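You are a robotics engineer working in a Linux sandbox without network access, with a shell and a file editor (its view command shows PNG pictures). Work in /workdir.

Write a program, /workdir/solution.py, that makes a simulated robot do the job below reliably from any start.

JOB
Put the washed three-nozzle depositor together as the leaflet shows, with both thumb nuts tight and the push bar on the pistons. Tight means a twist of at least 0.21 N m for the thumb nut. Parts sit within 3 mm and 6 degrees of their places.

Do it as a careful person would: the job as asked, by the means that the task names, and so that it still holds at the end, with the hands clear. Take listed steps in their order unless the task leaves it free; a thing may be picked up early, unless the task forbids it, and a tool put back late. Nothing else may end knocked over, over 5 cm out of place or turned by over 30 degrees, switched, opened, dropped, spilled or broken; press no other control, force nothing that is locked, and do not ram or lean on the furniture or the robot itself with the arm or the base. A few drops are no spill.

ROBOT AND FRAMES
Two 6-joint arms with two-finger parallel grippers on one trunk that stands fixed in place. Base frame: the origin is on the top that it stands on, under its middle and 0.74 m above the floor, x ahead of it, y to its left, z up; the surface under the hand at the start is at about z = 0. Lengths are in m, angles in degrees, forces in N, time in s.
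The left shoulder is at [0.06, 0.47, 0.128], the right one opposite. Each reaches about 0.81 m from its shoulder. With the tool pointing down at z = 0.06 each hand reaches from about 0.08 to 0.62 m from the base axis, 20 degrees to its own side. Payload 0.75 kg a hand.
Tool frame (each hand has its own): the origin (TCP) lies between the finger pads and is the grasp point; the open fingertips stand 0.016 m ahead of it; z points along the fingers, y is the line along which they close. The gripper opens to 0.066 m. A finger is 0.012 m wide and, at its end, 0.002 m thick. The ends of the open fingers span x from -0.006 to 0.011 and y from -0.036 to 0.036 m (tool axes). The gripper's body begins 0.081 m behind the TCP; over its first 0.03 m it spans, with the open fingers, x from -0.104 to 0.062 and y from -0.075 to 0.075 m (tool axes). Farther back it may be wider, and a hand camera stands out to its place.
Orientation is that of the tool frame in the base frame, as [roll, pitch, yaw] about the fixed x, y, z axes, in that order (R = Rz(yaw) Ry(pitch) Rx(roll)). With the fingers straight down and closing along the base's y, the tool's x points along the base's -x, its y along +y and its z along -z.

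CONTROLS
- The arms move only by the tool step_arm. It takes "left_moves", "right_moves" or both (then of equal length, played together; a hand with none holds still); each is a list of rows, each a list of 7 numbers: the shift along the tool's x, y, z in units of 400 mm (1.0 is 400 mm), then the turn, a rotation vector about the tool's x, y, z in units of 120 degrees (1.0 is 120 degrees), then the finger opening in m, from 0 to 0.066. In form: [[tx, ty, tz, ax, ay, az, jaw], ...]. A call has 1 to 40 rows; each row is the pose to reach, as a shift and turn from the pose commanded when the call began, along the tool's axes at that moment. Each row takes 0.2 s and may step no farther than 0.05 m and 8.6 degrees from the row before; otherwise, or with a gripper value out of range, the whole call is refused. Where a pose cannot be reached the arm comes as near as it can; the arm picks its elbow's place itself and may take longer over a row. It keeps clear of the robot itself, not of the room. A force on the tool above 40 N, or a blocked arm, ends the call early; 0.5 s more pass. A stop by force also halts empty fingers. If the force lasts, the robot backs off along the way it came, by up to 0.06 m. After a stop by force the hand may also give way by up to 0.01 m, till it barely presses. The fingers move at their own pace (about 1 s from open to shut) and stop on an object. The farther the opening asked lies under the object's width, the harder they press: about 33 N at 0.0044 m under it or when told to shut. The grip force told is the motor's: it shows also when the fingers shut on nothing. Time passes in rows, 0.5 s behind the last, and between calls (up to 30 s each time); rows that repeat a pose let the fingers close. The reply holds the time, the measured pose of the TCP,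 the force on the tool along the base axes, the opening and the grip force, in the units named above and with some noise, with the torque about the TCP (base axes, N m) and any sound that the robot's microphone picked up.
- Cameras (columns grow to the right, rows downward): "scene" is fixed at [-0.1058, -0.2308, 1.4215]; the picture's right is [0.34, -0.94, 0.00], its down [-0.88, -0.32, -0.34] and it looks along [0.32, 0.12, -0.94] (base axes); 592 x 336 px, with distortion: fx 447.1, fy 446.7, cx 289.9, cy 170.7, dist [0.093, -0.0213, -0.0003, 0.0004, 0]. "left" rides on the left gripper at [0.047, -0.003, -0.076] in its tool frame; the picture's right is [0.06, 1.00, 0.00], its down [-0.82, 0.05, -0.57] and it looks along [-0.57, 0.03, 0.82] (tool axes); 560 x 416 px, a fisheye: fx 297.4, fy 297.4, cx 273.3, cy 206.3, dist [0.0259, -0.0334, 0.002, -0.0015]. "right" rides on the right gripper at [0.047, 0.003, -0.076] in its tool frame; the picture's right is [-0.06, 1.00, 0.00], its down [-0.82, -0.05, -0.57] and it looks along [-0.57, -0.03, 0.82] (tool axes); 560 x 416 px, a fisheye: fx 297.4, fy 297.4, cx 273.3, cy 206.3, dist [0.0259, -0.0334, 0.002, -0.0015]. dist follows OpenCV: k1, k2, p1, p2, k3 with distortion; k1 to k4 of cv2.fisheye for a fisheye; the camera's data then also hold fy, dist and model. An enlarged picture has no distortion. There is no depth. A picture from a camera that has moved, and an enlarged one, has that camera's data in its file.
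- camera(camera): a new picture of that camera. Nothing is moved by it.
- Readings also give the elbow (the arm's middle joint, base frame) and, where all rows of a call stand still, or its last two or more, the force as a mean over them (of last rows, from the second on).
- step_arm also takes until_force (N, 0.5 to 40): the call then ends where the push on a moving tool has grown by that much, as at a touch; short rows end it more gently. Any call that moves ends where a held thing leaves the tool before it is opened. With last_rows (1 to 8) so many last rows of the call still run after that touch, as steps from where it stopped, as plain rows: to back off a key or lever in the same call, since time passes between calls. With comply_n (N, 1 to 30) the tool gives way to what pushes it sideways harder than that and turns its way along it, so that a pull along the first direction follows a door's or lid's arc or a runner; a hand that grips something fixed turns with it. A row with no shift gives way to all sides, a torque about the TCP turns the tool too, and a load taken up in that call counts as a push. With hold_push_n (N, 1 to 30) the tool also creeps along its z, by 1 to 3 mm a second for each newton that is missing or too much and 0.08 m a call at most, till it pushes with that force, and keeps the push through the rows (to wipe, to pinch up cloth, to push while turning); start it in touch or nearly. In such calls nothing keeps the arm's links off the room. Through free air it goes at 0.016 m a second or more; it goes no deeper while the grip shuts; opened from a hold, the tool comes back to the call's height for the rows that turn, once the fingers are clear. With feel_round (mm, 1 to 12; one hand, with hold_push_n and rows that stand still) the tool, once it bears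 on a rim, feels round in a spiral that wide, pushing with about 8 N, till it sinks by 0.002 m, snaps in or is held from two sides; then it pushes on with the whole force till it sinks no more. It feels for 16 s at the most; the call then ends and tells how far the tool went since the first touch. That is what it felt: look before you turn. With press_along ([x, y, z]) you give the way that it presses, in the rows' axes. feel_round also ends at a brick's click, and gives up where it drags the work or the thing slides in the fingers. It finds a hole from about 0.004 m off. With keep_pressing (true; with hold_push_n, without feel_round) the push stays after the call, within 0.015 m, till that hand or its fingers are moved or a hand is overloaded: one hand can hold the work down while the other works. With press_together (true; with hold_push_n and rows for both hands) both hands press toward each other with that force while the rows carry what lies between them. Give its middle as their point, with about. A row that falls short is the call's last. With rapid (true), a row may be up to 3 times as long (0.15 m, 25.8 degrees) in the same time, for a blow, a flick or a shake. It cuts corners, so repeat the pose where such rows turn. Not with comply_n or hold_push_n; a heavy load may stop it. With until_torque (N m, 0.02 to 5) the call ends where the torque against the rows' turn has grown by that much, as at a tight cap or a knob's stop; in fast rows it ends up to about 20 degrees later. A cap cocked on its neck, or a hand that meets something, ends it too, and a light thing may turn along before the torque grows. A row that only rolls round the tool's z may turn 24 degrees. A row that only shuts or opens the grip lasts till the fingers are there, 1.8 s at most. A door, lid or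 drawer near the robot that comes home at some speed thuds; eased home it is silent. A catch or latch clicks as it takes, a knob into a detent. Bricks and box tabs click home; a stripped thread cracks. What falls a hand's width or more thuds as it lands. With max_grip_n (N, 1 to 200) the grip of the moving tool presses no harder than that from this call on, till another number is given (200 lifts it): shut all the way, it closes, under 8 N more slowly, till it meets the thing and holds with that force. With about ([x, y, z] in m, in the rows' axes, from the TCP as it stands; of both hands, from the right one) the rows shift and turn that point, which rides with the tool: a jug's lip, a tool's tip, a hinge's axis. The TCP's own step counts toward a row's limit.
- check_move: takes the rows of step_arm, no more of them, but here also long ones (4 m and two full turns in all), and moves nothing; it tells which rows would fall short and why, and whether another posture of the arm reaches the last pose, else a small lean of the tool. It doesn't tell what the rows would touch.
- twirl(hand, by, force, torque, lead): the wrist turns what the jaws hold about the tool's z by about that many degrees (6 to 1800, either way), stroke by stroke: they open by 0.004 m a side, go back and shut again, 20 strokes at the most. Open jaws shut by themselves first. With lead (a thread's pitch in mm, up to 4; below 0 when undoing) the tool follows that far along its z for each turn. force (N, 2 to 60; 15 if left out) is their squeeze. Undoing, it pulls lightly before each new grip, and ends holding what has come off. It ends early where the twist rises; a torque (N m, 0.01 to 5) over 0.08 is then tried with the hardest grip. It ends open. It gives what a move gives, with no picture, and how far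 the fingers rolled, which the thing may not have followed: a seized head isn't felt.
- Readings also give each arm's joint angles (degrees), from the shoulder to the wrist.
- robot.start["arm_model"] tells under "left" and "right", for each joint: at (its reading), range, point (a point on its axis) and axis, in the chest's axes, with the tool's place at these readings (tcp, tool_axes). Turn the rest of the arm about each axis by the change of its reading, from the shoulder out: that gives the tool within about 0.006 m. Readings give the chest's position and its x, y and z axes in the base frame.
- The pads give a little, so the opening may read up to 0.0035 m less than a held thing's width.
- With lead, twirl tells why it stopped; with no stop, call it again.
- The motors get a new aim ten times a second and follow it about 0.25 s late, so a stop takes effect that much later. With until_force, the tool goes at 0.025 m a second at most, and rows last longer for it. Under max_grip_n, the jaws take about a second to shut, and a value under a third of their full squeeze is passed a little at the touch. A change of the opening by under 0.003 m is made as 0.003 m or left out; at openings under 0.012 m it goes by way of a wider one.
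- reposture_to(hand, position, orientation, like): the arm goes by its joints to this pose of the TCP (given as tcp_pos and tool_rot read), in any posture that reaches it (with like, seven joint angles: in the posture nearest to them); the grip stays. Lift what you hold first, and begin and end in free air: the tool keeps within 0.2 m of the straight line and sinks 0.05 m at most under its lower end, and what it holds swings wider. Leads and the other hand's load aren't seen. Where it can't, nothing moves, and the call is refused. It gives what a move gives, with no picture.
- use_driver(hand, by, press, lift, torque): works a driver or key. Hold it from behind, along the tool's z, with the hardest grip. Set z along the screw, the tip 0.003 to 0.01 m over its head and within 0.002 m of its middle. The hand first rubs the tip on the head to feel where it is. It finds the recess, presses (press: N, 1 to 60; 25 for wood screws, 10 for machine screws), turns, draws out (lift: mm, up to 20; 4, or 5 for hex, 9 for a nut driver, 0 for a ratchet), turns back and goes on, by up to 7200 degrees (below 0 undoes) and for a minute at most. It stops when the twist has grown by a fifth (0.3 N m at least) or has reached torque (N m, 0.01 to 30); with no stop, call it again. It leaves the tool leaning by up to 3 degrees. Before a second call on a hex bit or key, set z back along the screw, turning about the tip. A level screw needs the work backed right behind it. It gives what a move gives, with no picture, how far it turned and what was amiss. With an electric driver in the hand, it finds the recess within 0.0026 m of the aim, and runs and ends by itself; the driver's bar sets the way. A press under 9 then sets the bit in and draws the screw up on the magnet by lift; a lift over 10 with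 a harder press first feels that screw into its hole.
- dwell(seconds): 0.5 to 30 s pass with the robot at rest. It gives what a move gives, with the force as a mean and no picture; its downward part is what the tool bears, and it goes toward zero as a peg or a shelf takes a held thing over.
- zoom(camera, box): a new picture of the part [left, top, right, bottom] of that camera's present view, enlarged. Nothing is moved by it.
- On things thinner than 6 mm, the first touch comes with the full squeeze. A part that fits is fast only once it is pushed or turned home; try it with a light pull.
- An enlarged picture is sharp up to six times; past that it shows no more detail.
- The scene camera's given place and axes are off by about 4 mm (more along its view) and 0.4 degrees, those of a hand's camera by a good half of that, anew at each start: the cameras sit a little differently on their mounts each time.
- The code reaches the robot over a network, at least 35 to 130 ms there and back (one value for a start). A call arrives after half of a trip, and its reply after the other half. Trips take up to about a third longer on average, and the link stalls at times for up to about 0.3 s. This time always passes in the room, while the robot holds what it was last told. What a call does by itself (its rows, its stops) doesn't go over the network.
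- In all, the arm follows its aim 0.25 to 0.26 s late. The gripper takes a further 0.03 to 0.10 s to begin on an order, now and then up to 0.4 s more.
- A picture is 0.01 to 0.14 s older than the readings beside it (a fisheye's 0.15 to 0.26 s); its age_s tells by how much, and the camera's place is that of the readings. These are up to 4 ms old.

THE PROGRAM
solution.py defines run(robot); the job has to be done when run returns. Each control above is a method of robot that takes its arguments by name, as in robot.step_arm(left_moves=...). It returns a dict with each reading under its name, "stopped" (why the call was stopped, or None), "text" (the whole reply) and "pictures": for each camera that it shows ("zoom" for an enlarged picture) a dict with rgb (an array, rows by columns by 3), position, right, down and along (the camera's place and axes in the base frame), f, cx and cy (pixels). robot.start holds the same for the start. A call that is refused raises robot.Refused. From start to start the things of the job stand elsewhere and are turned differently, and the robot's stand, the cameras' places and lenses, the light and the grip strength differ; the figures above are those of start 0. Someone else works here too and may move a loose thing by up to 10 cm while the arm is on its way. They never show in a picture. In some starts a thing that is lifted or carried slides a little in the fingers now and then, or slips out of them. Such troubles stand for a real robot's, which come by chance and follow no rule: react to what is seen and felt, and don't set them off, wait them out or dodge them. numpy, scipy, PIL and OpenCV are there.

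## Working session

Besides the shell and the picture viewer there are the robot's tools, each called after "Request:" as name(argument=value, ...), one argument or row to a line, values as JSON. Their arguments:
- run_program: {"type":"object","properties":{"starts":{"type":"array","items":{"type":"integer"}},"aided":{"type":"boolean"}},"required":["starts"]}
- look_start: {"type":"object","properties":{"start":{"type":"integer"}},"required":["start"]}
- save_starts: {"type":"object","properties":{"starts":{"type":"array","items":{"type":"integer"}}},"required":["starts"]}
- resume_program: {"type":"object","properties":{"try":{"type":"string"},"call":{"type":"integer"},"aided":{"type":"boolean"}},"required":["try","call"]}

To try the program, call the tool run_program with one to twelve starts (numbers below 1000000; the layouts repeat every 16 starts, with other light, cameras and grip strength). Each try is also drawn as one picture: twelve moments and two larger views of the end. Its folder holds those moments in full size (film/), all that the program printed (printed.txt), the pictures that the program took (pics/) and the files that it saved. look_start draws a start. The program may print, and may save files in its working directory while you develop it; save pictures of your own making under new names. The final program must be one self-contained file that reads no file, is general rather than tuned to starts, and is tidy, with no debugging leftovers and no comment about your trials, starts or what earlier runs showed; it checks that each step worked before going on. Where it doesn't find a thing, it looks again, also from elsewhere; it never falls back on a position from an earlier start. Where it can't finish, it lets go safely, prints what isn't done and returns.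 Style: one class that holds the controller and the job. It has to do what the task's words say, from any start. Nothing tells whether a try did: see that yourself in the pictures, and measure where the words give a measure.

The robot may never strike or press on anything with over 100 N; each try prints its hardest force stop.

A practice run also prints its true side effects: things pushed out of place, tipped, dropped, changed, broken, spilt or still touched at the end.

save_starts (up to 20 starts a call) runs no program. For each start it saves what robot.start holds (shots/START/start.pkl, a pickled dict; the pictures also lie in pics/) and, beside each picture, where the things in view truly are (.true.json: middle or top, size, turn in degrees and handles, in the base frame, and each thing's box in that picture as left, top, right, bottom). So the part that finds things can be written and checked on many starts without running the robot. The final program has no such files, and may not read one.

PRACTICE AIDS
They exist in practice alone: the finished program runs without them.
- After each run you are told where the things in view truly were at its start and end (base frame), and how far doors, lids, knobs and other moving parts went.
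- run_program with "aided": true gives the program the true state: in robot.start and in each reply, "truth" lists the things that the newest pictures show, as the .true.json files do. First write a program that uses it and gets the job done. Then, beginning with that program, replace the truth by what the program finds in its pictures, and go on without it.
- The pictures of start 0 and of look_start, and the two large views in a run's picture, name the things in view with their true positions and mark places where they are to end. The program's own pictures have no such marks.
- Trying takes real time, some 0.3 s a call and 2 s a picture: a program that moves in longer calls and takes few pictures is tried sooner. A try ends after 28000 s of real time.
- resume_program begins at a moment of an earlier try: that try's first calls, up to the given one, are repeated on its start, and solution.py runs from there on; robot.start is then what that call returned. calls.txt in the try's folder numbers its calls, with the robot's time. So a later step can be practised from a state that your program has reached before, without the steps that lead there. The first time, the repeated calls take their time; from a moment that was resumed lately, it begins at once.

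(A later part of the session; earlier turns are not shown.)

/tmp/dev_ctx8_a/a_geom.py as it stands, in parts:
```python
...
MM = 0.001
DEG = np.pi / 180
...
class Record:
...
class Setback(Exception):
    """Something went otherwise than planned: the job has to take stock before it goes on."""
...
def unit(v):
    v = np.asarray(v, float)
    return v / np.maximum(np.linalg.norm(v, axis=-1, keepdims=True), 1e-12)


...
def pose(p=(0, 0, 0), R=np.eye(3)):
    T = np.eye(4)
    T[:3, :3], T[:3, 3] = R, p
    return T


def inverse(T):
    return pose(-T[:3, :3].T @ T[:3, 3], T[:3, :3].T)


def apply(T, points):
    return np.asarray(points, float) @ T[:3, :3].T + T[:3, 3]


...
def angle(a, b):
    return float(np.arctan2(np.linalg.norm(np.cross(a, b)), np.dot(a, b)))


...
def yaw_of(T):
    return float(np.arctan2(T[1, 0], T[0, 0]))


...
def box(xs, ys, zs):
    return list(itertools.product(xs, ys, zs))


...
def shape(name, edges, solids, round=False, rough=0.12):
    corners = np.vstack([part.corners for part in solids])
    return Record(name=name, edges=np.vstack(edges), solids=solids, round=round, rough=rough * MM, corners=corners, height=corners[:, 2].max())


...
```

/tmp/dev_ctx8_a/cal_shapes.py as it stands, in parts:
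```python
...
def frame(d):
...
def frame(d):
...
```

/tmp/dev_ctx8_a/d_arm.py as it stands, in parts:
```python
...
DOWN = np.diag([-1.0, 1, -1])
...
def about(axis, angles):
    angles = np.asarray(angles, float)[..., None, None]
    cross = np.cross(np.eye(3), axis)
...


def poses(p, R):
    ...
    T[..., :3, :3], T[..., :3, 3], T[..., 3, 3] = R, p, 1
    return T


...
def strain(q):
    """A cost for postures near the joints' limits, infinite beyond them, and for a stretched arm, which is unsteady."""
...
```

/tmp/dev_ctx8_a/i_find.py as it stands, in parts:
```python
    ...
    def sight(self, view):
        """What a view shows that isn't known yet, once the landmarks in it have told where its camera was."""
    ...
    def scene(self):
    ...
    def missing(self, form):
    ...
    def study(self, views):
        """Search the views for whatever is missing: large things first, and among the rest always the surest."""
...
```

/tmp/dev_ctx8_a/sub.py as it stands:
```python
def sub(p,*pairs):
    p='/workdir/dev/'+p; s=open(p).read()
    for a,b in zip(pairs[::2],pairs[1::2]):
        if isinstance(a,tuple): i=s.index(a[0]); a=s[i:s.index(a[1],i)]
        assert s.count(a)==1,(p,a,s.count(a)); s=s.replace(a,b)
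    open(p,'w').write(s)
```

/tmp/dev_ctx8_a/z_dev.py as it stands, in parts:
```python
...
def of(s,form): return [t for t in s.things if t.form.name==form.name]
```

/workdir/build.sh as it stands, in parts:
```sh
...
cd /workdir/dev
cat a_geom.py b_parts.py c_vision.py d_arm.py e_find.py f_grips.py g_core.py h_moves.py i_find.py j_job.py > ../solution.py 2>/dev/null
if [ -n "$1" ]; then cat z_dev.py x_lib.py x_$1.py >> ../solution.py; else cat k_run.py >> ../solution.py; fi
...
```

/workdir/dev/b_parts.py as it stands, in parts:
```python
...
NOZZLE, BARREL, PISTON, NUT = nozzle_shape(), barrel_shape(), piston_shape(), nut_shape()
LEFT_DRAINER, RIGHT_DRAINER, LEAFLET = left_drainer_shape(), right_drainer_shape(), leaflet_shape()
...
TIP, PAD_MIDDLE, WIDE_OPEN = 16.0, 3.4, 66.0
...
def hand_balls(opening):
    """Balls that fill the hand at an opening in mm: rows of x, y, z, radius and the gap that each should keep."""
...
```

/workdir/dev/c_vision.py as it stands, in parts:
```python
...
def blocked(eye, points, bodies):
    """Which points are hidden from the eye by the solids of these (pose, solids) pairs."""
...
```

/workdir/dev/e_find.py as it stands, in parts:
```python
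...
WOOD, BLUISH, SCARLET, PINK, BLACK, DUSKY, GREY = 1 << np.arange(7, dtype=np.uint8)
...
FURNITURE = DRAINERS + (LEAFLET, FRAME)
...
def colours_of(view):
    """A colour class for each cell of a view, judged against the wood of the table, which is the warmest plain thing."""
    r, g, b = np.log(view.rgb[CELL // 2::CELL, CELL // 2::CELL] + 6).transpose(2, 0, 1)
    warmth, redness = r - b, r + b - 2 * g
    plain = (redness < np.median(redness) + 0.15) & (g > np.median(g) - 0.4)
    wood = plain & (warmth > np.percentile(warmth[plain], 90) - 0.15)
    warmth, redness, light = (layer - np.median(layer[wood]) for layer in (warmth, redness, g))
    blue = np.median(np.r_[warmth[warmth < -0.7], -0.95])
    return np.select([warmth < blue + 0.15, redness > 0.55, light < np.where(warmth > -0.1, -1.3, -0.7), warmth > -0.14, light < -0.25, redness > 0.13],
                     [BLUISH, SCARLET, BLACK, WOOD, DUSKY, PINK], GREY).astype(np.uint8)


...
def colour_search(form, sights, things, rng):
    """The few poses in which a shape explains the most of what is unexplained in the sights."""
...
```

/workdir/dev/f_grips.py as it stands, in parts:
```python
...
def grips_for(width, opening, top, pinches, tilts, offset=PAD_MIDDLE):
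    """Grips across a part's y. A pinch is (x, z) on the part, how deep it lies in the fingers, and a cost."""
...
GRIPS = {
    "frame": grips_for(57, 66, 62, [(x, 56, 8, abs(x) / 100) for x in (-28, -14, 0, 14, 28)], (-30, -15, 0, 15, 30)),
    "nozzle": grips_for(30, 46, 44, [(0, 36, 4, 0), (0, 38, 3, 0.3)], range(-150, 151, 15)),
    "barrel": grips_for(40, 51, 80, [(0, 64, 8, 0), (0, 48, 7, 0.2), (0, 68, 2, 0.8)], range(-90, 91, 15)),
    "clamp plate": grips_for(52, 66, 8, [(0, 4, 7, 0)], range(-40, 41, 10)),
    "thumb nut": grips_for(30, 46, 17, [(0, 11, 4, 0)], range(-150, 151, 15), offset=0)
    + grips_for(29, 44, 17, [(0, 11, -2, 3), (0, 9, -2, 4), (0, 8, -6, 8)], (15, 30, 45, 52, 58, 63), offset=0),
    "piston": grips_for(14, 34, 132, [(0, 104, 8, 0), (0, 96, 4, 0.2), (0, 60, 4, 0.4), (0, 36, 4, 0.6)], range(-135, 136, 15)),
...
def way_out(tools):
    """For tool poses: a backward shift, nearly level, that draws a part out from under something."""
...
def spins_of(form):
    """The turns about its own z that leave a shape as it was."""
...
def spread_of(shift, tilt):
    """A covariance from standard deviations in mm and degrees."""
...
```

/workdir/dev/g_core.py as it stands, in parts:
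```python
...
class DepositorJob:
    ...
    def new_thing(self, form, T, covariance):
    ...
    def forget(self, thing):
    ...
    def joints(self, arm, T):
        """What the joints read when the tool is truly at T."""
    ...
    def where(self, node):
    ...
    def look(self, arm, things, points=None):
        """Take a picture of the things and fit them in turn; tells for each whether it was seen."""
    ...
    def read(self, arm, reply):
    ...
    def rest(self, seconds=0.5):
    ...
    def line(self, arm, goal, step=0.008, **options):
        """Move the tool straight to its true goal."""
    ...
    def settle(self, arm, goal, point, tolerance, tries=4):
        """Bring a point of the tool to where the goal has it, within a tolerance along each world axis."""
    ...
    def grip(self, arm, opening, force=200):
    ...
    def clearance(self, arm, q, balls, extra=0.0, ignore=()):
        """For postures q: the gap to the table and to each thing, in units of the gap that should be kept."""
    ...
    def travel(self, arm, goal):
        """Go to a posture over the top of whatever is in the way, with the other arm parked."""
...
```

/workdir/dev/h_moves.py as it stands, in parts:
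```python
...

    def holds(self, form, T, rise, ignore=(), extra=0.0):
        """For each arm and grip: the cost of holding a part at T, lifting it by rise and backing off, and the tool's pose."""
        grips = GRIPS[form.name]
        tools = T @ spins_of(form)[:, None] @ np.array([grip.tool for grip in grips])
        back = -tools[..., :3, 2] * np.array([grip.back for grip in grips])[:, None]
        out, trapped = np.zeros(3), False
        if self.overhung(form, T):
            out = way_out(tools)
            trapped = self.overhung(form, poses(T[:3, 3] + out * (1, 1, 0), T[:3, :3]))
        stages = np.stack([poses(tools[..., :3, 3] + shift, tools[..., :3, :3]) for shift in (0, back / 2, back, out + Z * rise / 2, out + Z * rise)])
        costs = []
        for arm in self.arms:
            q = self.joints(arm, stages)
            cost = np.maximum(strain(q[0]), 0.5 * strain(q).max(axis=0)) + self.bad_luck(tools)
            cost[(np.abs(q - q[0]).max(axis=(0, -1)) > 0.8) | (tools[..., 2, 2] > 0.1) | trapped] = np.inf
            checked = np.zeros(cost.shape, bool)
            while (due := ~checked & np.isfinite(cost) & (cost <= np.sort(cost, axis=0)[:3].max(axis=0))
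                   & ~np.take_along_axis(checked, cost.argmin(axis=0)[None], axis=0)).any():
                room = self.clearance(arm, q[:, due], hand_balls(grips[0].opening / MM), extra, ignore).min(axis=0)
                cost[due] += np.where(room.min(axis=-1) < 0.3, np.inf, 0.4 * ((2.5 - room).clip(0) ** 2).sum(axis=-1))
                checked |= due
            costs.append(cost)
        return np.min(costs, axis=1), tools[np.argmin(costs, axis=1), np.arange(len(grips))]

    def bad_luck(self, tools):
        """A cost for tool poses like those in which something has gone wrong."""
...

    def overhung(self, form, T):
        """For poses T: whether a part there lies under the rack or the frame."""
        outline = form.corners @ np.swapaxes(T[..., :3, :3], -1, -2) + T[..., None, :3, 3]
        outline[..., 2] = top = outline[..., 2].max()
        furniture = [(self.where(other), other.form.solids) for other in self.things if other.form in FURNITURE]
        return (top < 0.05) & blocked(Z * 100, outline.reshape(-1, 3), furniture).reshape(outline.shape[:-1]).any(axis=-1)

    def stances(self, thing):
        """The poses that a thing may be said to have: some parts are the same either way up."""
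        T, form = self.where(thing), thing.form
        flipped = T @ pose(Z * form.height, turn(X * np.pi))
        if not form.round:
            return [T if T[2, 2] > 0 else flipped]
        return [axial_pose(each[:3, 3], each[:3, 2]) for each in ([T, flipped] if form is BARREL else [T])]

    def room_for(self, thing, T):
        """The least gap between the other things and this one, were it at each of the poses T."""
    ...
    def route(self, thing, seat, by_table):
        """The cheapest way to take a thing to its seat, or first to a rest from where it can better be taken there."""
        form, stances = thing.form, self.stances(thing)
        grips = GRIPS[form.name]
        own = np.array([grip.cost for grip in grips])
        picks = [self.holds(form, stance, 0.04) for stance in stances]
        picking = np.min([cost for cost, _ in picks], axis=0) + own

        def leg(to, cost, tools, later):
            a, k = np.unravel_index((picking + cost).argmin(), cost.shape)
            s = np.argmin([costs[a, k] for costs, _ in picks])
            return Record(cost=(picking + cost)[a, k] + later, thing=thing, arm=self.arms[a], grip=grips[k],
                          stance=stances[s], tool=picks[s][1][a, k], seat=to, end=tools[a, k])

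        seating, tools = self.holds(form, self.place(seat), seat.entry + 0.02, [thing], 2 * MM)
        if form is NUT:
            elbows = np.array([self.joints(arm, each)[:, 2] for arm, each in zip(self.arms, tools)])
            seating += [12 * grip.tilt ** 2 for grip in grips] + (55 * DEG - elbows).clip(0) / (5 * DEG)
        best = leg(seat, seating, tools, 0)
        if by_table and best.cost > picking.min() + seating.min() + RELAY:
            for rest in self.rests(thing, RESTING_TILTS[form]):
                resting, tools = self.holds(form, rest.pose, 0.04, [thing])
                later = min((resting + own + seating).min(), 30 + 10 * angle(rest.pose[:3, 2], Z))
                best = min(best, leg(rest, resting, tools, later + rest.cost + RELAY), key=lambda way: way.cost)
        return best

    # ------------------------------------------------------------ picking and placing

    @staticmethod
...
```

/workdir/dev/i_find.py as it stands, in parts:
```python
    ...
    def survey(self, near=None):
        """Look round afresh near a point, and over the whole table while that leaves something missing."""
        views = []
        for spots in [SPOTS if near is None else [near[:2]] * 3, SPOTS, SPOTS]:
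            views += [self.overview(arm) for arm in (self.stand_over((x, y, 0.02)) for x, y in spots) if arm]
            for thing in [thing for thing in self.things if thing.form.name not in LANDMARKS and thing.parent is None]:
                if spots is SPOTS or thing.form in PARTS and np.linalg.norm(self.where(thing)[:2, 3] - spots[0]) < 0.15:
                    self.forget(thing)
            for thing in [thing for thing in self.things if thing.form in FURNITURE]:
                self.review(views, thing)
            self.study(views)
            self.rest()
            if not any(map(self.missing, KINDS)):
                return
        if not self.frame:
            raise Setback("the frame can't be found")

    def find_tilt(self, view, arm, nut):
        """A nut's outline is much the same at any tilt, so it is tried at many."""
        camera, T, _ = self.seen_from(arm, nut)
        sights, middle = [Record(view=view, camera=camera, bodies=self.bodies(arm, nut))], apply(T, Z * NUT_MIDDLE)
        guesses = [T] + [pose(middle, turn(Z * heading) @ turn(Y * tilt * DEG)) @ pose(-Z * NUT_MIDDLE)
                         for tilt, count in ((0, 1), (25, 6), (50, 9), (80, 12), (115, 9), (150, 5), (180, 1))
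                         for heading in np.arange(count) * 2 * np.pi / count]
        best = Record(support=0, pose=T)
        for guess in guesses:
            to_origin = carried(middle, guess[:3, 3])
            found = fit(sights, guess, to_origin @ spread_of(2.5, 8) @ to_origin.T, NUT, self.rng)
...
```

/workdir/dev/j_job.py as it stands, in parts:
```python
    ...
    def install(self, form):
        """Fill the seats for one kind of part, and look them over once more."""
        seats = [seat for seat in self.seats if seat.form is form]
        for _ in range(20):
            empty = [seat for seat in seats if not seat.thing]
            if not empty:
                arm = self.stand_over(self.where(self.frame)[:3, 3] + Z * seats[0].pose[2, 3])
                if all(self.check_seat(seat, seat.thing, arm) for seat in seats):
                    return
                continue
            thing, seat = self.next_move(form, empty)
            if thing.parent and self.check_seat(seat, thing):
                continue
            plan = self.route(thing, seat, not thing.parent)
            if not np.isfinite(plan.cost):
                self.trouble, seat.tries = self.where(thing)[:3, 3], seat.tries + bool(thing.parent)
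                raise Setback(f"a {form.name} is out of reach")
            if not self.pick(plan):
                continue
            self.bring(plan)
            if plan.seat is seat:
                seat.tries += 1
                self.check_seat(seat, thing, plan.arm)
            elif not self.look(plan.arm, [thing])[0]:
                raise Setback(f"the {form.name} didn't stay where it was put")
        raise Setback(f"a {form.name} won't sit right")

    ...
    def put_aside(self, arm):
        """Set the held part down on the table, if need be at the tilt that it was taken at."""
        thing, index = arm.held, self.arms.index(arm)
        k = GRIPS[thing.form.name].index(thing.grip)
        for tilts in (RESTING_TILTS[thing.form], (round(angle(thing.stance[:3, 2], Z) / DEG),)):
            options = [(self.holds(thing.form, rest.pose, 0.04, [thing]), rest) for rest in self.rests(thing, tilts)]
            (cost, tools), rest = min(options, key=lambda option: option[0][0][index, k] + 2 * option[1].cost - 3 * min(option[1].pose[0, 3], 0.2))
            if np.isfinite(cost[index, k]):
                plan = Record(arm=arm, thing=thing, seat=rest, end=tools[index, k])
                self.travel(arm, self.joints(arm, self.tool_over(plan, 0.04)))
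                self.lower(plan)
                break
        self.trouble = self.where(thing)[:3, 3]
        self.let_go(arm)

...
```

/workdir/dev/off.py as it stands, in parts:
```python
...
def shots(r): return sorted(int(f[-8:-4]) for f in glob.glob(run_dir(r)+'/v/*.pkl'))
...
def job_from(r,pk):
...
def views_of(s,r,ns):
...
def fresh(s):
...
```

View /workdir/pics/s.png

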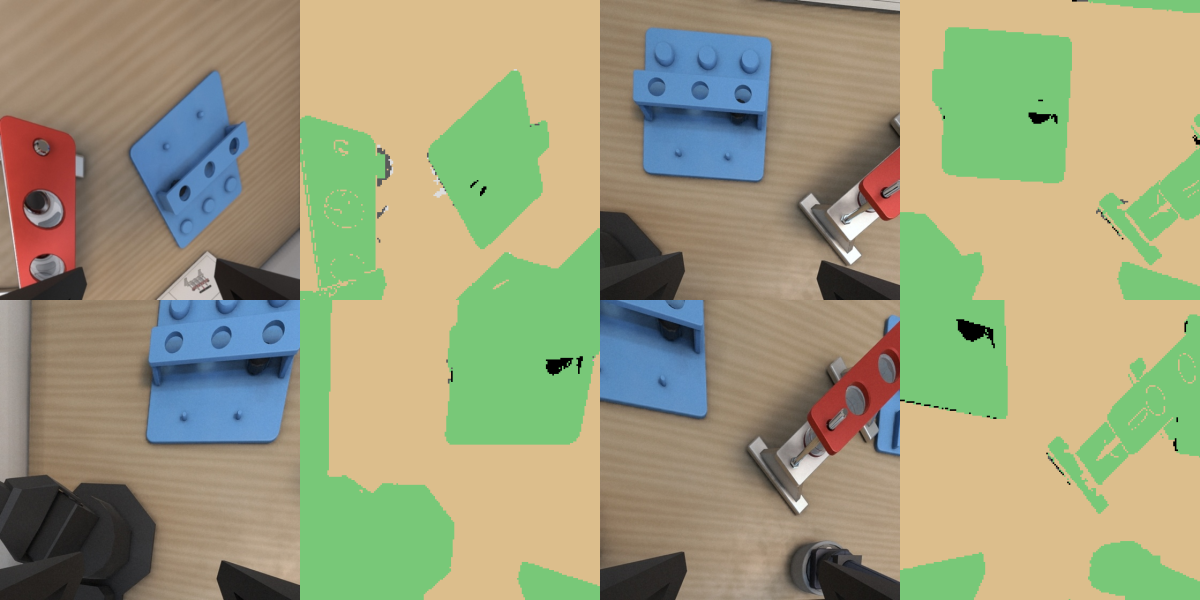

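```bash
cd /workdir && cat dev/x_lib.py dev/x_all.py; cat > /tmp/e.py <<'EOF'
exec(open('/workdir/dev/sub.py').read())
sub('e_find.py','''    return np.select([warmth < blue + 0.15, redness > 0.55, light < np.where(warmth > -0.1, -1.3, -0.7), warmth > -0.14, light < -0.25, redness > 0.13],
                     [BLUISH, SCARLET, BLACK, WOOD, DUSKY, PINK], GREY).astype(np.uint8)''',
'''    tests = {BLUISH: (warmth < blue + 0.15) & (light > -1.3), SCARLET: redness > 0.55, BLACK: light < np.where(warmth > -0.1, -1.3, -0.7),
             WOOD: warmth > -0.14, DUSKY: light < -0.25, PINK: redness > 0.13}
    return np.select(list(tests.values()), list(tests), GREY).astype(np.uint8)''')
sub('f_grips.py',
'''grips_for(30, 46, 17, [(0, 11, 4, 0)], range(-150, 151, 15), offset=0)
    + grips_for(29, 44, 17, [(0, 11, -2, 3), (0, 9, -2, 4), (0, 8, -6, 8)], (15, 30, 45, 52, 58, 63), offset=0),''',
'''grips_for(30, 46, 17, [(0, 11, 4, 0)], range(-150, 151, 15), offset=0),''')
sub('h_moves.py','blocked(Z * 100, outline.reshape(-1, 3), furniture).reshape(outline.shape[:-1]).any(axis=-1)',
'blocked(points.mean(axis=0) + 5 * Z, points, furniture).reshape(outline.shape[:-1]).any(axis=-1)',
'''        furniture = [(self.where(other), other.form.solids)''','''        points = outline.reshape(-1, 3)
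        furniture = [(self.where(other), other.form.solids)''',
'''    # ------------------------------------------------------------ picking and placing
''','''    def push_for(self, thing):
        """The push with the tip of one open finger that gives a part the most headroom; None if there is none."""
        T, best = self.where(thing), None
        heading, tilt, side = np.radians(box(range(0, 360, 10), range(20, 61, 5), (-90, 90))).T
        R, way = about(Z, heading) @ about(Y, -tilt) @ about(Z, side) @ DOWN, about(Z, heading)[..., 0]
        middle = apply(T, Z * thing.form.height / 2)
        touch = middle + way * ((apply(T, thing.form.corners) - middle) @ way.T).min(axis=0)[:, None]
        touch -= (R @ (PAD_MIDDLE, 0, TIP) - R[..., 1] * np.sign(R[:, 2:, 1]) * WIDE_OPEN / 2) * MM
        starts = poses(touch - 0.008 * way, R)
        for arm in self.arms:
            cost = self.bad_luck(starts) + np.zeros(len(R))
            for back, push in [(0.05, -0.008), (0.025, -0.008)] + [(0, push) for push in np.arange(-0.008, 0.06, 0.004)]:
                tools = poses(touch + push * way - back * R[..., 2], R)
                q = self.joints(arm, tools)
                cost = np.maximum(cost, strain(q))
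                k = np.flatnonzero(np.isfinite(cost))
                if not len(k):
                    break
                floor, headroom = (self.room_for(thing, poses(T[:3, 3] + max(push, 0) * way[k] + Z * rise, T[:3, :3])) for rise in (0.004, 0.03))
                cost[k[(floor < 0) | (self.clearance(arm, q[k], hand_balls(WIDE_OPEN), ignore=[thing]).min(axis=1) < 0.8)]] = np.inf
                merit = 300 * headroom + 50 * push - cost[k]
                if push > 0.01 and merit.max() > (best.merit if best else -np.inf):
                    best = Record(merit=merit.max(), arm=arm, start=starts[k[merit.argmax()]], end=tools[k[merit.argmax()]])
        return best

    # ------------------------------------------------------------ picking and placing

    def push_out(self, thing):
        """Push a part that the fingers can't get round into the open."""
        plan = self.push_for(thing)
        if not plan:
            return
        arm, back, self.tried = plan.arm, plan.start @ pose(-Z * 0.05), [plan.start]
        arm.jaw = WIDE_OPEN * MM
        self.travel(arm, self.joints(arm, back))
        self.look(arm, [], self.where(thing)[:3, 3] + box((-0.1, 0.1), (-0.1, 0.1), (0,)))
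        for goal in (plan.start @ pose(-Z * 0.045), plan.start, plan.end, plan.start, back):
            if not self.line(arm, goal, step=0.004):
                self.settle(arm, goal, np.zeros(3), 1.5 * MM, 2)
''')
sub('j_job.py','''seat.tries + bool(thing.parent)
''','''seat.tries + bool(thing.parent)
                if not thing.parent:
                    self.push_out(thing)
''')
sub('i_find.py','''        if not self.frame:
            raise Setback("the frame can't be found")
''','''        if not self.frame:
            raise Setback("the frame can't be found")
        if self.missing(NUT):
            self.search_shade(views)

    def search_shade(self, views):
        """Under the rack a nut shows its colour but no edges."""
        for found in colour_search(NUT, [self.sight(view) for view in views], self.scene(), self.rng):
            if not found.free and found.fill > 0.2 and self.overhung(NUT, found.pose):
                self.new_thing(NUT, found.pose, spread_of(3, 4))
                break
        self.rest()
''')
EOF
python3 /tmp/e.py && ./build.sh all && cat > /tmp/t3.py <<'EOF'
exec(open('/workdir/dev/off.py').read())
for r,p in (('032_start33','sb360'),('032_start47','sb386')):
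  s=fresh(job_from(r,p)); t=[t for t in of(s,NUT) if not t.parent][0]; seat=[x for x in s.seats if x.form is NUT and not x.thing][0]; D=s.where(of(s,LEFT_DRAINER)[0]); print(D[:3,3],yaw_of(D)/DEG)
  for o in of(s,NUT):
    if o is not t and not o.parent: s.forget(o)
  for x in (-30,60):
   for off in (-32,-26,-18,-8,0,10,18,26):
    t.pose=pose(apply(D,np.array([x,-12+off,8])*MM)); print(x,off,end=' ')
    for i in range(3):
      pl=s.route(t,seat,True)
      if np.isfinite(pl.cost): print('GRIP %.1f tilt %.0f'%(pl.cost,pl.grip.tilt/DEG),end=''); break
      t0=time.time(); p=s.push_for(t)
      if not p: print('none',end=''); break
      d=(p.end-p.start)[:3,3]; d-=unit(d)*.008; t.pose[:3,3]+=d
      print('push %s tilt %.0f m %.1f (%.1fs)->'%(p.arm.name,angle(p.end[:3,2],-Z)/DEG,p.merit,time.time()-t0),(apply(inverse(D),t.pose[:3,3])[:2]*1e3+(0,12)).round(),end=' ')
    print()
EOF
python3 /tmp/t3.py
```

```text
def run(robot):
    s=Dev(robot)
    try: main(s)
    except Exception: log(traceback.format_exc()); s.flush()
def resume(s,path):
    s.load(path); k=s.stepno; steps=s.steps; s.steps=lambda:steps()[k:]; Dev.steps=lambda s:DepositorJob.steps(s)[k:]; del s.steps; s.assemble()
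def main(s): s.assemble()
[ 0.34  0.29 -0.  ] -87.14863058519403
-30 -32 GRIP 2.6 tilt -15
-30 -26 push left tilt 60 m 2.1 (0.3s)-> [-31. -42.] GRIP 0.7 tilt 0
-30 -18 push left tilt 60 m 2.3 (0.3s)-> [-31. -42.] GRIP 0.7 tilt 0
-30 -8 push left tilt 60 m 2.6 (0.3s)-> [-26. -40.] GRIP 1.6 tilt 0
-30 0 push left tilt 60 m 2.8 (0.3s)-> [-25. -40.] GRIP 1.6 tilt 0
-30 10 push left tilt 60 m 2.4 (0.3s)-> [-24. -38.] GRIP 1.6 tilt 15
-30 18 GRIP 4.4 tilt -45
-30 26 GRIP 2.8 tilt 45
60 -32 GRIP 2.2 tilt 30
60 -26 GRIP 2.7 tilt -30
60 -18 push left tilt 60 m 3.1 (0.3s)-> [43. 36.] GRIP 1.1 tilt 15
60 -8 push left tilt 60 m 2.5 (0.3s)-> [ 64. -40.] GRIP 1.5 tilt 15
60 0 push left tilt 60 m 1.4 (0.2s)-> [ 71. -34.] GRIP 2.7 tilt -30
60 10 push left tilt 60 m 2.2 (0.3s)-> [57. 38.] GRIP 1.0 tilt 15
60 18 push left tilt 50 m 1.9 (0.3s)-> [ 73. -24.] GRIP 4.6 tilt 45
60 26 GRIP 3.2 tilt -45
[0.34 0.3  0.  ] -90.03561877928688
-30 -32 GRIP 2.2 tilt 15
-30 -26 GRIP 7.0 tilt -60
-30 -18 push left tilt 60 m 2.1 (0.3s)-> [-30. -42.] GRIP 0.4 tilt 0
-30 -8 push left tilt 60 m 1.0 (0.3s)-> [-48.  23.] GRIP 3.5 tilt 45
-30 0 push left tilt 50 m 1.0 (0.3s)-> [-25. -28.] GRIP 7.0 tilt -60
-30 10 push left tilt 50 m 1.4 (0.3s)-> [-24. -25.] GRIP 6.8 tilt -60
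-30 18 GRIP 4.1 tilt 45
-30 26 GRIP 3.3 tilt 45
60 -32 GRIP 1.9 tilt -15
60 -26 GRIP 3.5 tilt -30
60 -18 push left tilt 60 m 2.1 (0.3s)-> [42. 31.] GRIP 2.0 tilt 15
60 -8 push left tilt 60 m 3.5 (0.3s)-> [52. 39.] GRIP 1.0 tilt 0
60 0 GRIP 1.8 tilt 15
60 10 push left tilt 60 m 2.0 (0.3s)-> [55. 38.] GRIP 1.1 tilt 15
60 18 push left tilt 60 m 2.6 (0.3s)-> [60. 42.] GRIP 0.4 tilt 0
60 26 GRIP 3.3 tilt -30
```

```bash
cd /workdir && cat > /tmp/e.py <<'EOF'
exec(open('/workdir/dev/sub.py').read())
sub('h_moves.py','def holds(self, form, T, rise','def holds(self, thing, T, rise',
'''        grips = GRIPS[form.name]
        tools = T @ spins_of(form)[:, None]''','''        grips = GRIPS[thing.form.name]
        tools = T @ spins_of(thing.form)[:, None]''',
('''        if self.overhung(form, T):''','''        stages = np.stack'''),
'''        if self.overhung(thing.form, T):
            out = way_out(tools)
            way = np.concatenate([np.linspace(out / 3, out, 3), np.linspace(out, out + Z * rise, 8)])
            trapped = self.room_for(thing, poses(T[:3, 3] + way, T[:3, :3])).min(axis=0) < 0
''',
('''    def overhung(self, form, T):''','''    def stances('''),
'''    def overhung(self, form, T):
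        """Whether a part at T lies under the rack or the frame."""
        outline = apply(T, form.corners)
        outline[:, 2] = outline[:, 2].max()
        furniture = [(self.where(other), other.form.solids) for other in self.things if other.form in FURNITURE]
        return outline[0, 2] < 0.05 and blocked(outline.mean(axis=0) + Z, outline, furniture).any()

''',
'self.holds(form, stance','self.holds(thing, stance','self.holds(form, self.place','self.holds(thing, self.place','self.holds(form, rest.pose','self.holds(thing, rest.pose')
sub('j_job.py','self.holds(thing.form, rest','self.holds(thing, rest')
EOF
python3 /tmp/e.py && ./build.sh all && python3 /tmp/t3.py | grep -E "^(60|-30) 0 "; cat > /tmp/t5.py <<'EOF'
__name__='x'; exec(open('/tmp/t4.py').read())
for r,pk,lo,hi in (('032_start35','sb843',758,765),('032_start43','sb932',846,854)):
    s=fresh(job_from(r,pk)); views=views_of(s,r,[n for n in shots(r) if lo<=n<=hi]); print(r,len(views),s.missing(PISTON),[(t['centre'],t['tilt']) for t in views[0].truth if 'depositor piston'==t['name']])
    s.study(views); print(s.missing(PISTON),[(apply(s.where(t),Z*.066)*1e3).round() for t in of(s,PISTON)])
import resource; print(resource.getrusage(0).ru_maxrss/1e3)
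EOF
python3 /tmp/t5.py; grep found /tmp/log.txt
```

```text
-30 0 push left tilt 60 m 2.8 (0.3s)-> [-25. -40.] GRIP 1.6 tilt 0
60 0 push left tilt 60 m 1.4 (0.2s)-> [ 71. -34.] GRIP 2.7 tilt -30
-30 0 push left tilt 50 m 1.0 (0.2s)-> [-25. -28.] GRIP 7.0 tilt -60
60 0 push left tilt 60 m 3.2 (0.3s)-> [53. 39.] GRIP 1.0 tilt 0
032_start35 3 1 [([0.368, -0.001, 0.066], 0), ([0.197, 0.03, 0.142], 2), ([0.173, 0.08, 0.142], 2)]
0 [array([202.,  30., 143.]), array([178.,  81., 144.]), array([373.,  -0.,  66.])]
032_start43 3 1 [([0.182, 0.089, 0.143], 1), ([0.292, 0.124, 0.066], 0), ([0.205, 0.038, 0.142], 0)]
0 [array([205.,  33., 142.]), array([182.,  84., 144.]), array([291., 120.,  66.])]
164.212
  found piston [373   0  66] tilt 0 sup 0.52 fill 0.24 | off 5 tilt 0
  found piston [291 120  66] tilt 0 sup 0.49 fill 0.16 | off 4 tilt 0
```

```bash
cd /workdir
rm -rf /tmp/dev_ctx9_a; cp -r dev /tmp/dev_ctx9_a; df -h /workdir | tail -1
```

```text
/dev/vda        252G  3.9G   78G   5% /
```

Request:
run_program(
  starts=[33,34,35,37,46,47,48,49],
  aided=true,
)

```text
start 33: the program ran to its end; ended at 1137 s after 838 calls; force stops 0; side effects: none; picture: runs/034_start33/film.png
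truly, at the start (base frame, m): depositor frame middle [0.242, 0.025, 0.086], turned -92.0 degrees; depositor nozzle middle [0.322, 0.354, 0.04], turned -87.0 degrees; depositor barrel middle [0.409, 0.463, 0.019], turned 1.0 degrees; depositor piston middle [0.375, -0.05, 0.011], turned 179.0 degrees; depositor nozzle middle [0.325, 0.292, 0.04], turned -87.0 degrees; depositor barrel middle [0.502, 0.258, 0.019], turned -89.0 degrees; depositor piston middle [0.423, -0.216, 0.074], turned 93.0 degrees; depositor nozzle middle [0.329, 0.231, 0.04], turned -87.0 degrees; depositor barrel middle [0.245, 0.212, 0.048], turned 126.0 degrees; depositor piston middle [0.451, -0.375, 0.074], turned 35.0 degrees; clamp plate middle [0.264, -0.276, 0.024], turned -84.0 degrees; push bar middle [0.34, -0.268, 0.027], turned -84.0 degrees; thumb nut middle [0.302, 0.413, 0.009], turned -69.0 degrees; thumb nut middle [0.385, 0.34, 0.017], turned 89.0 degrees; piston drainer middle [0.336, -0.268, 0.01], turned -84.0 degrees; barrel drainer middle [0.337, 0.293, 0.024], turned -87.0 degrees
truly, at the end (base frame, m): depositor frame middle [0.241, 0.03, 0.086], turned -90.0 degrees; depositor nozzle middle [0.241, -0.027, 0.054], turned -42.0 degrees; depositor barrel middle [0.241, 0.029, 0.102], turned 0.0 degrees; depositor piston middle [0.241, -0.026, 0.142], turned 37.0 degrees; depositor nozzle middle [0.241, 0.029, 0.054], turned -117.0 degrees; depositor barrel middle [0.241, 0.085, 0.102], turned 60.0 degrees; depositor piston middle [0.241, 0.029, 0.142], turned 127.0 degrees; depositor nozzle middle [0.241, 0.085, 0.054], turned -105.0 degrees; depositor barrel middle [0.241, -0.026, 0.102], turned 80.0 degrees; depositor piston middle [0.241, 0.085, 0.142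], turned -36.0 degrees; clamp plate middle [0.241, 0.03, 0.146], turned 90.0 degrees; push bar middle [0.241, 0.029, 0.197], turned -91.0 degrees; thumb nut middle [0.242, 0.132, 0.158], turned -64.0 degrees; thumb nut middle [0.241, -0.072, 0.158], turned -113.0 degrees; barrel drainer middle [0.335, 0.295, 0.024], turned -87.0 degrees; piston drainer middle [0.336, -0.268, 0.01], turned -84.0 degrees
The depositor is put together.

start 34: the program ran to its end; ended at 1053 s after 797 calls; force stops 0; side effects: none; picture: runs/034_start34/film.png
truly, at the start (base frame, m): depositor frame middle [0.253, 0.025, 0.086], turned -76.0 degrees; depositor nozzle middle [0.328, 0.362, 0.04], turned -90.0 degrees; depositor barrel middle [0.501, 0.367, 0.019], turned -91.0 degrees; depositor piston middle [0.439, -0.135, 0.074], turned -77.0 degrees; depositor nozzle middle [0.328, 0.3, 0.04], turned -90.0 degrees; depositor barrel middle [0.442, 0.292, 0.048], turned 24.0 degrees; depositor piston middle [0.383, -0.465, 0.011], turned -8.0 degrees; depositor nozzle middle [0.328, 0.239, 0.04], turned -90.0 degrees; depositor barrel middle [0.268, 0.202, 0.048], turned 59.0 degrees; depositor piston middle [0.439, -0.363, 0.074], turned -164.0 degrees; clamp plate middle [0.268, -0.25, 0.024], turned -90.0 degrees; push bar middle [0.344, -0.25, 0.027], turned -90.0 degrees; thumb nut middle [0.219, 0.334, 0.01], turned 109.0 degrees; thumb nut middle [0.449, 0.217, 0.017], turned -92.0 degrees; piston drainer middle [0.34, -0.25, 0.01], turned -90.0 degrees; depositor leaflet middle [0.611, 0.051, 0.133], turned -89.0 degrees
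truly, at the end (base frame, m): depositor frame middle [0.25, 0.024, 0.086], turned -78.0 degrees; depositor nozzle middle [0.262, -0.031, 0.054], turned -17.0 degrees; depositor barrel middle [0.239, 0.078, 0.102], turned 88.0 degrees; depositor piston middle [0.25, 0.025, 0.142], turned -51.0 degrees; depositor nozzle middle [0.25, 0.025, 0.054], turned -92.0 degrees; depositor barrel middle [0.262, -0.032, 0.102], turned -31.0 degrees; depositor piston middle [0.262, -0.031, 0.142], turned 179.0 degrees; depositor nozzle middle [0.239, 0.079, 0.054], turned -153.0 degrees; depositor barrel middle [0.25, 0.025, 0.102], turned 60.0 degrees; depositor piston middle [0.239, 0.079, 0.142], turned -103.0 degrees; clamp plate middle [0.25, 0.025, 0.146], turned 102.0 degrees; push bar middle [0.25, 0.024, 0.197], turned 102.0 degrees; thumb nut middle [0.229, 0.124, 0.158], turned 48.0 degrees; thumb nut middle [0.271, -0.076, 0.158], turned 154.0 degrees; barrel drainer middle [0.339, 0.301, 0.024], turned -90.0 degrees; piston drainer middle [0.34, -0.25, 0.01], turned -90.0 degrees
Setback: the piston slipped in the hand.
The depositor is put together.

start 35: the program ran to its end; ended at 1008 s after 781 calls; force stops 0; side effects: none; picture: runs/034_start35/film.png
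truly, at the start (base frame, m): depositor frame middle [0.319, 0.038, 0.086], turned -64.0 degrees; depositor nozzle middle [0.328, 0.362, 0.04], turned -90.0 degrees; depositor barrel middle [0.408, 0.367, 0.048], turned -90.0 degrees; depositor piston middle [0.351, -0.455, 0.011], turned 179.0 degrees; depositor nozzle middle [0.328, 0.3, 0.04], turned -90.0 degrees; depositor barrel middle [0.439, 0.274, 0.048], turned -61.0 degrees; depositor piston middle [0.443, -0.236, 0.074], turned 156.0 degrees; depositor nozzle middle [0.328, 0.238, 0.04], turned -90.0 degrees; depositor barrel middle [0.236, 0.279, 0.048], turned 15.0 degrees; depositor piston middle [0.421, -0.36, 0.074], turned 165.0 degrees; clamp plate middle [0.268, -0.25, 0.024], turned -89.0 degrees; push bar middle [0.344, -0.249, 0.027], turned -89.0 degrees; thumb nut middle [0.262, 0.34, 0.017], turned -90.0 degrees; thumb nut middle [0.246, 0.41, 0.01], turned -30.0 degrees; piston drainer middle [0.34, -0.249, 0.01], turned -89.0 degrees; depositor leaflet middle [0.602, 0.032, 0.133], turned -97.0 degrees
truly, at the end (base frame, m): depositor frame middle [0.188, 0.038, 0.086], turned -68.0 degrees; depositor nozzle middle [0.168, 0.089, 0.054], turned -176.0 degrees; depositor barrel middle [0.209, -0.016, 0.102], turned -150.0 degrees; depositor piston middle [0.209, -0.014, 0.142], turned 32.0 degrees; depositor nozzle middle [0.209, -0.015, 0.054], turned -113.0 degrees; depositor barrel middle [0.189, 0.037, 0.102], turned -123.0 degrees; depositor piston middle [0.167, 0.09, 0.142], turned -157.0 degrees; depositor nozzle middle [0.189, 0.037, 0.054], turned -82.0 degrees; depositor barrel middle [0.167, 0.089, 0.102], turned -19.0 degrees; depositor piston middle [0.189, 0.038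, 0.142], turned -132.0 degrees; clamp plate middle [0.188, 0.038, 0.146], turned 112.0 degrees; push bar middle [0.188, 0.04, 0.197], turned 112.0 degrees; thumb nut middle [0.226, -0.057, 0.158], turned -129.0 degrees; thumb nut middle [0.15, 0.132, 0.158], turned -112.0 degrees; barrel drainer middle [0.338, 0.301, 0.024], turned -90.0 degrees; piston drainer middle [0.34, -0.249, 0.01], turned -89.0 degrees
The depositor is put together.

start 37: the program ran to its end; ended at 1167 s after 904 calls; force stops 0; side effects: none; picture: runs/034_start37/film.png
truly, at the start (base frame, m): depositor frame middle [0.277, 0.025, 0.086], turned 157.0 degrees; depositor nozzle middle [0.278, 0.362, 0.04], turned -90.0 degrees; depositor barrel middle [0.448, 0.384, 0.019], turned -89.0 degrees; depositor piston middle [0.358, -0.135, 0.074], turned 170.0 degrees; depositor nozzle middle [0.278, 0.3, 0.04], turned -90.0 degrees; depositor barrel middle [0.2, 0.451, 0.02], turned 176.0 degrees; depositor piston middle [0.418, -0.346, 0.066], turned -32.0 degrees; depositor nozzle middle [0.278, 0.239, 0.04], turned -90.0 degrees; depositor barrel middle [0.395, 0.144, 0.02], turned 10.0 degrees; depositor piston middle [0.357, -0.367, 0.074], turned 156.0 degrees; clamp plate middle [0.218, -0.25, 0.024], turned -90.0 degrees; push bar middle [0.294, -0.25, 0.027], turned -90.0 degrees; thumb nut middle [0.23, 0.318, 0.017], turned 88.0 degrees; thumb nut middle [0.256, 0.19, 0.01], turned -56.0 degrees; piston drainer middle [0.29, -0.25, 0.01], turned -90.0 degrees; depositor leaflet middle [0.564, 0.053, 0.133], turned -93.0 degrees
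truly, at the end (base frame, m): depositor frame middle [0.196, 0.012, 0.086], turned 121.0 degrees; depositor nozzle middle [0.225, -0.037, 0.054], turned 88.0 degrees; depositor barrel middle [0.195, 0.01, 0.102], turned -89.0 degrees; depositor piston middle [0.167, 0.06, 0.142], turned -160.0 degrees; depositor nozzle middle [0.167, 0.06, 0.054], turned -145.0 degrees; depositor barrel middle [0.166, 0.06, 0.102], turned -18.0 degrees; depositor piston middle [0.225, -0.036, 0.142], turned 17.0 degrees; depositor nozzle middle [0.196, 0.011, 0.054], turned -138.0 degrees; depositor barrel middle [0.225, -0.036, 0.102], turned 37.0 degrees; depositor piston middle [0.195, 0.011, 0.142], turned -157.0 degrees; clamp plate middle [0.196, 0.011, 0.146], turned 121.0 degrees; push bar middle [0.195, 0.012, 0.197], turned 121.0 degrees; thumb nut middle [0.144, 0.1, 0.158], turned 109.0 degrees; thumb nut middle [0.248, -0.076, 0.158], turned 11.0 degrees; barrel drainer middle [0.287, 0.302, 0.024], turned -90.0 degrees; piston drainer middle [0.29, -0.251, 0.01], turned -89.0 degrees
Setback: the barrel slipped in the hand.
Setback: the fingers missed the barrel.
Setback: the thumb nut slipped in the hand.
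The depositor is put together.

start 46: the program ran to its end; ended at 1027 s after 786 calls; force stops 0; side effects: none; picture: runs/034_start46/film.png
truly, at the start (base frame, m): depositor frame middle [0.287, 0.036, 0.086], turned -169.0 degrees; depositor nozzle middle [0.32, 0.367, 0.04], turned -88.0 degrees; depositor barrel middle [0.226, 0.456, 0.019], turned -171.0 degrees; depositor piston middle [0.447, -0.127, 0.074], turned -133.0 degrees; depositor nozzle middle [0.322, 0.306, 0.04], turned -88.0 degrees; depositor barrel middle [0.494, 0.311, 0.02], turned 87.0 degrees; depositor piston middle [0.447, -0.206, 0.074], turned -33.0 degrees; depositor nozzle middle [0.324, 0.244, 0.04], turned -88.0 degrees; depositor barrel middle [0.457, 0.145, 0.02], turned -173.0 degrees; depositor piston middle [0.34, -0.129, 0.074], turned -74.0 degrees; clamp plate middle [0.268, -0.25, 0.024], turned -90.0 degrees; push bar middle [0.344, -0.25, 0.027], turned -90.0 degrees; thumb nut middle [0.226, 0.314, 0.017], turned 160.0 degrees; thumb nut middle [0.257, 0.229, 0.017], turned -114.0 degrees; barrel drainer middle [0.334, 0.306, 0.024], turned -88.0 degrees; piston drainer middle [0.34, -0.25, 0.01], turned -90.0 degrees
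truly, at the end (base frame, m): depositor frame middle [0.285, 0.042, 0.086], turned -149.0 degrees; depositor nozzle middle [0.237, 0.012, 0.054], turned 1.0 degrees; depositor barrel middle [0.333, 0.069, 0.102], turned 151.0 degrees; depositor piston middle [0.285, 0.042, 0.142], turned -111.0 degrees; depositor nozzle middle [0.285, 0.041, 0.054], turned -146.0 degrees; depositor barrel middle [0.285, 0.042, 0.102], turned -179.0 degrees; depositor piston middle [0.237, 0.012, 0.142], turned 0.0 degrees; depositor nozzle middle [0.333, 0.07, 0.054], turned -180.0 degrees; depositor barrel middle [0.237, 0.012, 0.102], turned 46.0 degrees; depositor piston middle [0.333, 0.069, 0.142], turned -68.0 degrees; clamp plate middle [0.285, 0.041, 0.146], turned 31.0 degrees; push bar middle [0.285, 0.041, 0.197], turned 30.0 degrees; thumb nut middle [0.372, 0.094, 0.159], turned 121.0 degrees; thumb nut middle [0.197, -0.011, 0.158], turned -148.0 degrees; barrel drainer middle [0.332, 0.306, 0.024], turned -88.0 degrees; piston drainer middle [0.34, -0.25, 0.01], turned -90.0 degrees
The depositor is put together.

start 47: the program ran to its end; ended at 1196 s after 880 calls; force stops 0; side effects: none; picture: runs/034_start47/film.png
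truly, at the start (base frame, m): depositor frame middle [0.325, 0.023, 0.086], turned -18.0 degrees; depositor nozzle middle [0.328, 0.362, 0.04], turned -90.0 degrees; depositor barrel middle [0.502, 0.369, 0.019], turned 88.0 degrees; depositor piston middle [0.421, -0.463, 0.011], turned -2.0 degrees; depositor nozzle middle [0.328, 0.3, 0.04], turned -90.0 degrees; depositor barrel middle [0.504, 0.295, 0.019], turned -88.0 degrees; depositor piston middle [0.445, -0.23, 0.074], turned -55.0 degrees; depositor nozzle middle [0.328, 0.239, 0.04], turned -90.0 degrees; depositor barrel middle [0.437, 0.139, 0.019], turned 11.0 degrees; depositor piston middle [0.364, -0.459, 0.011], turned 23.0 degrees; clamp plate middle [0.268, -0.25, 0.024], turned -90.0 degrees; push bar middle [0.344, -0.25, 0.027], turned -90.0 degrees; thumb nut middle [0.246, 0.41, 0.01], turned 80.0 degrees; thumb nut middle [0.253, 0.216, 0.017], turned -37.0 degrees; depositor leaflet middle [0.605, 0.049, 0.133], turned -91.0 degrees; piston drainer middle [0.34, -0.25, 0.01], turned -90.0 degrees
truly, at the end (base frame, m): depositor frame middle [0.23, 0.007, 0.086], turned -48.0 degrees; depositor nozzle middle [0.23, 0.006, 0.054], turned -95.0 degrees; depositor barrel middle [0.193, 0.047, 0.102], turned -108.0 degrees; depositor piston middle [0.231, 0.006, 0.142], turned 152.0 degrees; depositor nozzle middle [0.193, 0.048, 0.054], turned -109.0 degrees; depositor barrel middle [0.23, 0.006, 0.102], turned -3.0 degrees; depositor piston middle [0.193, 0.048, 0.142], turned -6.0 degrees; depositor nozzle middle [0.268, -0.035, 0.054], turned -106.0 degrees; depositor barrel middle [0.269, -0.034, 0.102], turned 12.0 degrees; depositor piston middle [0.268, -0.035, 0.142],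 turned 158.0 degrees; clamp plate middle [0.231, 0.006, 0.146], turned 132.0 degrees; push bar middle [0.232, 0.007, 0.197], turned -49.0 degrees; thumb nut middle [0.298, -0.069, 0.158], turned 142.0 degrees; thumb nut middle [0.162, 0.083, 0.158], turned -81.0 degrees; barrel drainer middle [0.34, 0.301, 0.024], turned -90.0 degrees; piston drainer middle [0.34, -0.252, 0.01], turned -89.0 degrees
Setback: the frame isn't where it was put.
The depositor is put together.

start 48: the program ran to its end; ended at 1372 s after 989 calls; force stops 0; side effects: none; picture: runs/034_start48/film.png
truly, at the start (base frame, m): depositor frame middle [0.243, 0.035, 0.086], turned 156.0 degrees; depositor nozzle middle [0.334, 0.368, 0.04], turned -86.0 degrees; depositor barrel middle [0.285, 0.257, 0.048], turned 100.0 degrees; depositor piston middle [0.382, -0.46, 0.011], turned 5.0 degrees; depositor nozzle middle [0.338, 0.306, 0.04], turned -86.0 degrees; depositor barrel middle [0.418, 0.311, 0.048], turned -87.0 degrees; depositor piston middle [0.441, -0.294, 0.074], turned 95.0 degrees; depositor nozzle middle [0.342, 0.245, 0.04], turned -86.0 degrees; depositor barrel middle [0.422, 0.244, 0.048], turned -87.0 degrees; depositor piston middle [0.525, -0.153, 0.011], turned 86.0 degrees; clamp plate middle [0.267, -0.25, 0.024], turned -88.0 degrees; push bar middle [0.343, -0.248, 0.027], turned -88.0 degrees; thumb nut middle [0.21, 0.362, 0.009], turned -14.0 degrees; thumb nut middle [0.247, 0.193, 0.012], turned -28.0 degrees; piston drainer middle [0.339, -0.248, 0.01], turned -88.0 degrees; depositor leaflet middle [0.597, 0.069, 0.133], turned -89.0 degrees
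truly, at the end (base frame, m): depositor frame middle [0.277, 0.047, 0.086], turned -152.0 degrees; depositor nozzle middle [0.228, 0.021, 0.054], turned -89.0 degrees; depositor barrel middle [0.326, 0.073, 0.102], turned 149.0 degrees; depositor piston middle [0.277, 0.047, 0.142], turned 174.0 degrees; depositor nozzle middle [0.278, 0.047, 0.054], turned -89.0 degrees; depositor barrel middle [0.278, 0.047, 0.102], turned -68.0 degrees; depositor piston middle [0.327, 0.073, 0.142], turned -89.0 degrees; depositor nozzle middle [0.327, 0.073, 0.054], turned -149.0 degrees; depositor barrel middle [0.228, 0.021, 0.102], turned -56.0 degrees; depositor piston middle [0.228, 0.021, 0.142], turned -119.0 degrees; clamp plate middle [0.276, 0.046, 0.146], turned 27.0 degrees; push bar middle [0.277, 0.046, 0.197], turned 28.0 degrees; thumb nut middle [0.187, -0.001, 0.158], turned 21.0 degrees; thumb nut middle [0.367, 0.094, 0.158], turned 118.0 degrees; barrel drainer middle [0.349, 0.308, 0.024], turned -87.0 degrees; piston drainer middle [0.339, -0.248, 0.01], turned -88.0 degrees
Setback: the piston isn't held as it was taken.
The depositor is put together.

start 49: the program ran to its end; ended at 1253 s after 907 calls; force stops 0; side effects: none; picture: runs/034_start49/film.png
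truly, at the start (base frame, m): depositor frame middle [0.242, 0.025, 0.086], turned -92.0 degrees; depositor nozzle middle [0.322, 0.354, 0.04], turned -87.0 degrees; depositor barrel middle [0.409, 0.463, 0.019], turned 1.0 degrees; depositor piston middle [0.375, -0.05, 0.011], turned 179.0 degrees; depositor nozzle middle [0.325, 0.292, 0.04], turned -87.0 degrees; depositor barrel middle [0.502, 0.258, 0.019], turned -89.0 degrees; depositor piston middle [0.423, -0.216, 0.074], turned 93.0 degrees; depositor nozzle middle [0.329, 0.231, 0.04], turned -87.0 degrees; depositor barrel middle [0.245, 0.212, 0.048], turned 126.0 degrees; depositor piston middle [0.451, -0.375, 0.074], turned 35.0 degrees; clamp plate middle [0.264, -0.276, 0.024], turned -84.0 degrees; push bar middle [0.34, -0.268, 0.027], turned -84.0 degrees; thumb nut middle [0.302, 0.413, 0.009], turned -69.0 degrees; thumb nut middle [0.385, 0.34, 0.017], turned 89.0 degrees; piston drainer middle [0.336, -0.268, 0.01], turned -84.0 degrees; barrel drainer middle [0.337, 0.293, 0.024], turned -87.0 degrees
truly, at the end (base frame, m): depositor frame middle [0.252, 0.003, 0.086], turned -108.0 degrees; depositor nozzle middle [0.252, 0.003, 0.054], turned -135.0 degrees; depositor barrel middle [0.252, 0.002, 0.102], turned -33.0 degrees; depositor piston middle [0.234, -0.05, 0.142], turned -52.0 degrees; depositor nozzle middle [0.234, -0.05, 0.054], turned 15.0 degrees; depositor barrel middle [0.269, 0.057, 0.102], turned 44.0 degrees; depositor piston middle [0.252, 0.003, 0.142], turned 123.0 degrees; depositor nozzle middle [0.27, 0.057, 0.054], turned -144.0 degrees; depositor barrel middle [0.234, -0.05, 0.102], turned 62.0 degrees; depositor piston middle [0.27, 0.057, 0.142],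 turned 89.0 degrees; clamp plate middle [0.253, 0.004, 0.146], turned 72.0 degrees; push bar middle [0.253, 0.003, 0.197], turned -109.0 degrees; thumb nut middle [0.284, 0.1, 0.158], turned -112.0 degrees; thumb nut middle [0.22, -0.093, 0.158], turned -93.0 degrees; barrel drainer middle [0.336, 0.294, 0.024], turned -87.0 degrees; piston drainer middle [0.336, -0.268, 0.01], turned -84.0 degrees
Setback: the frame doesn't show where it was.
Setback: the frame doesn't show where it was.
The depositor is put together.
```

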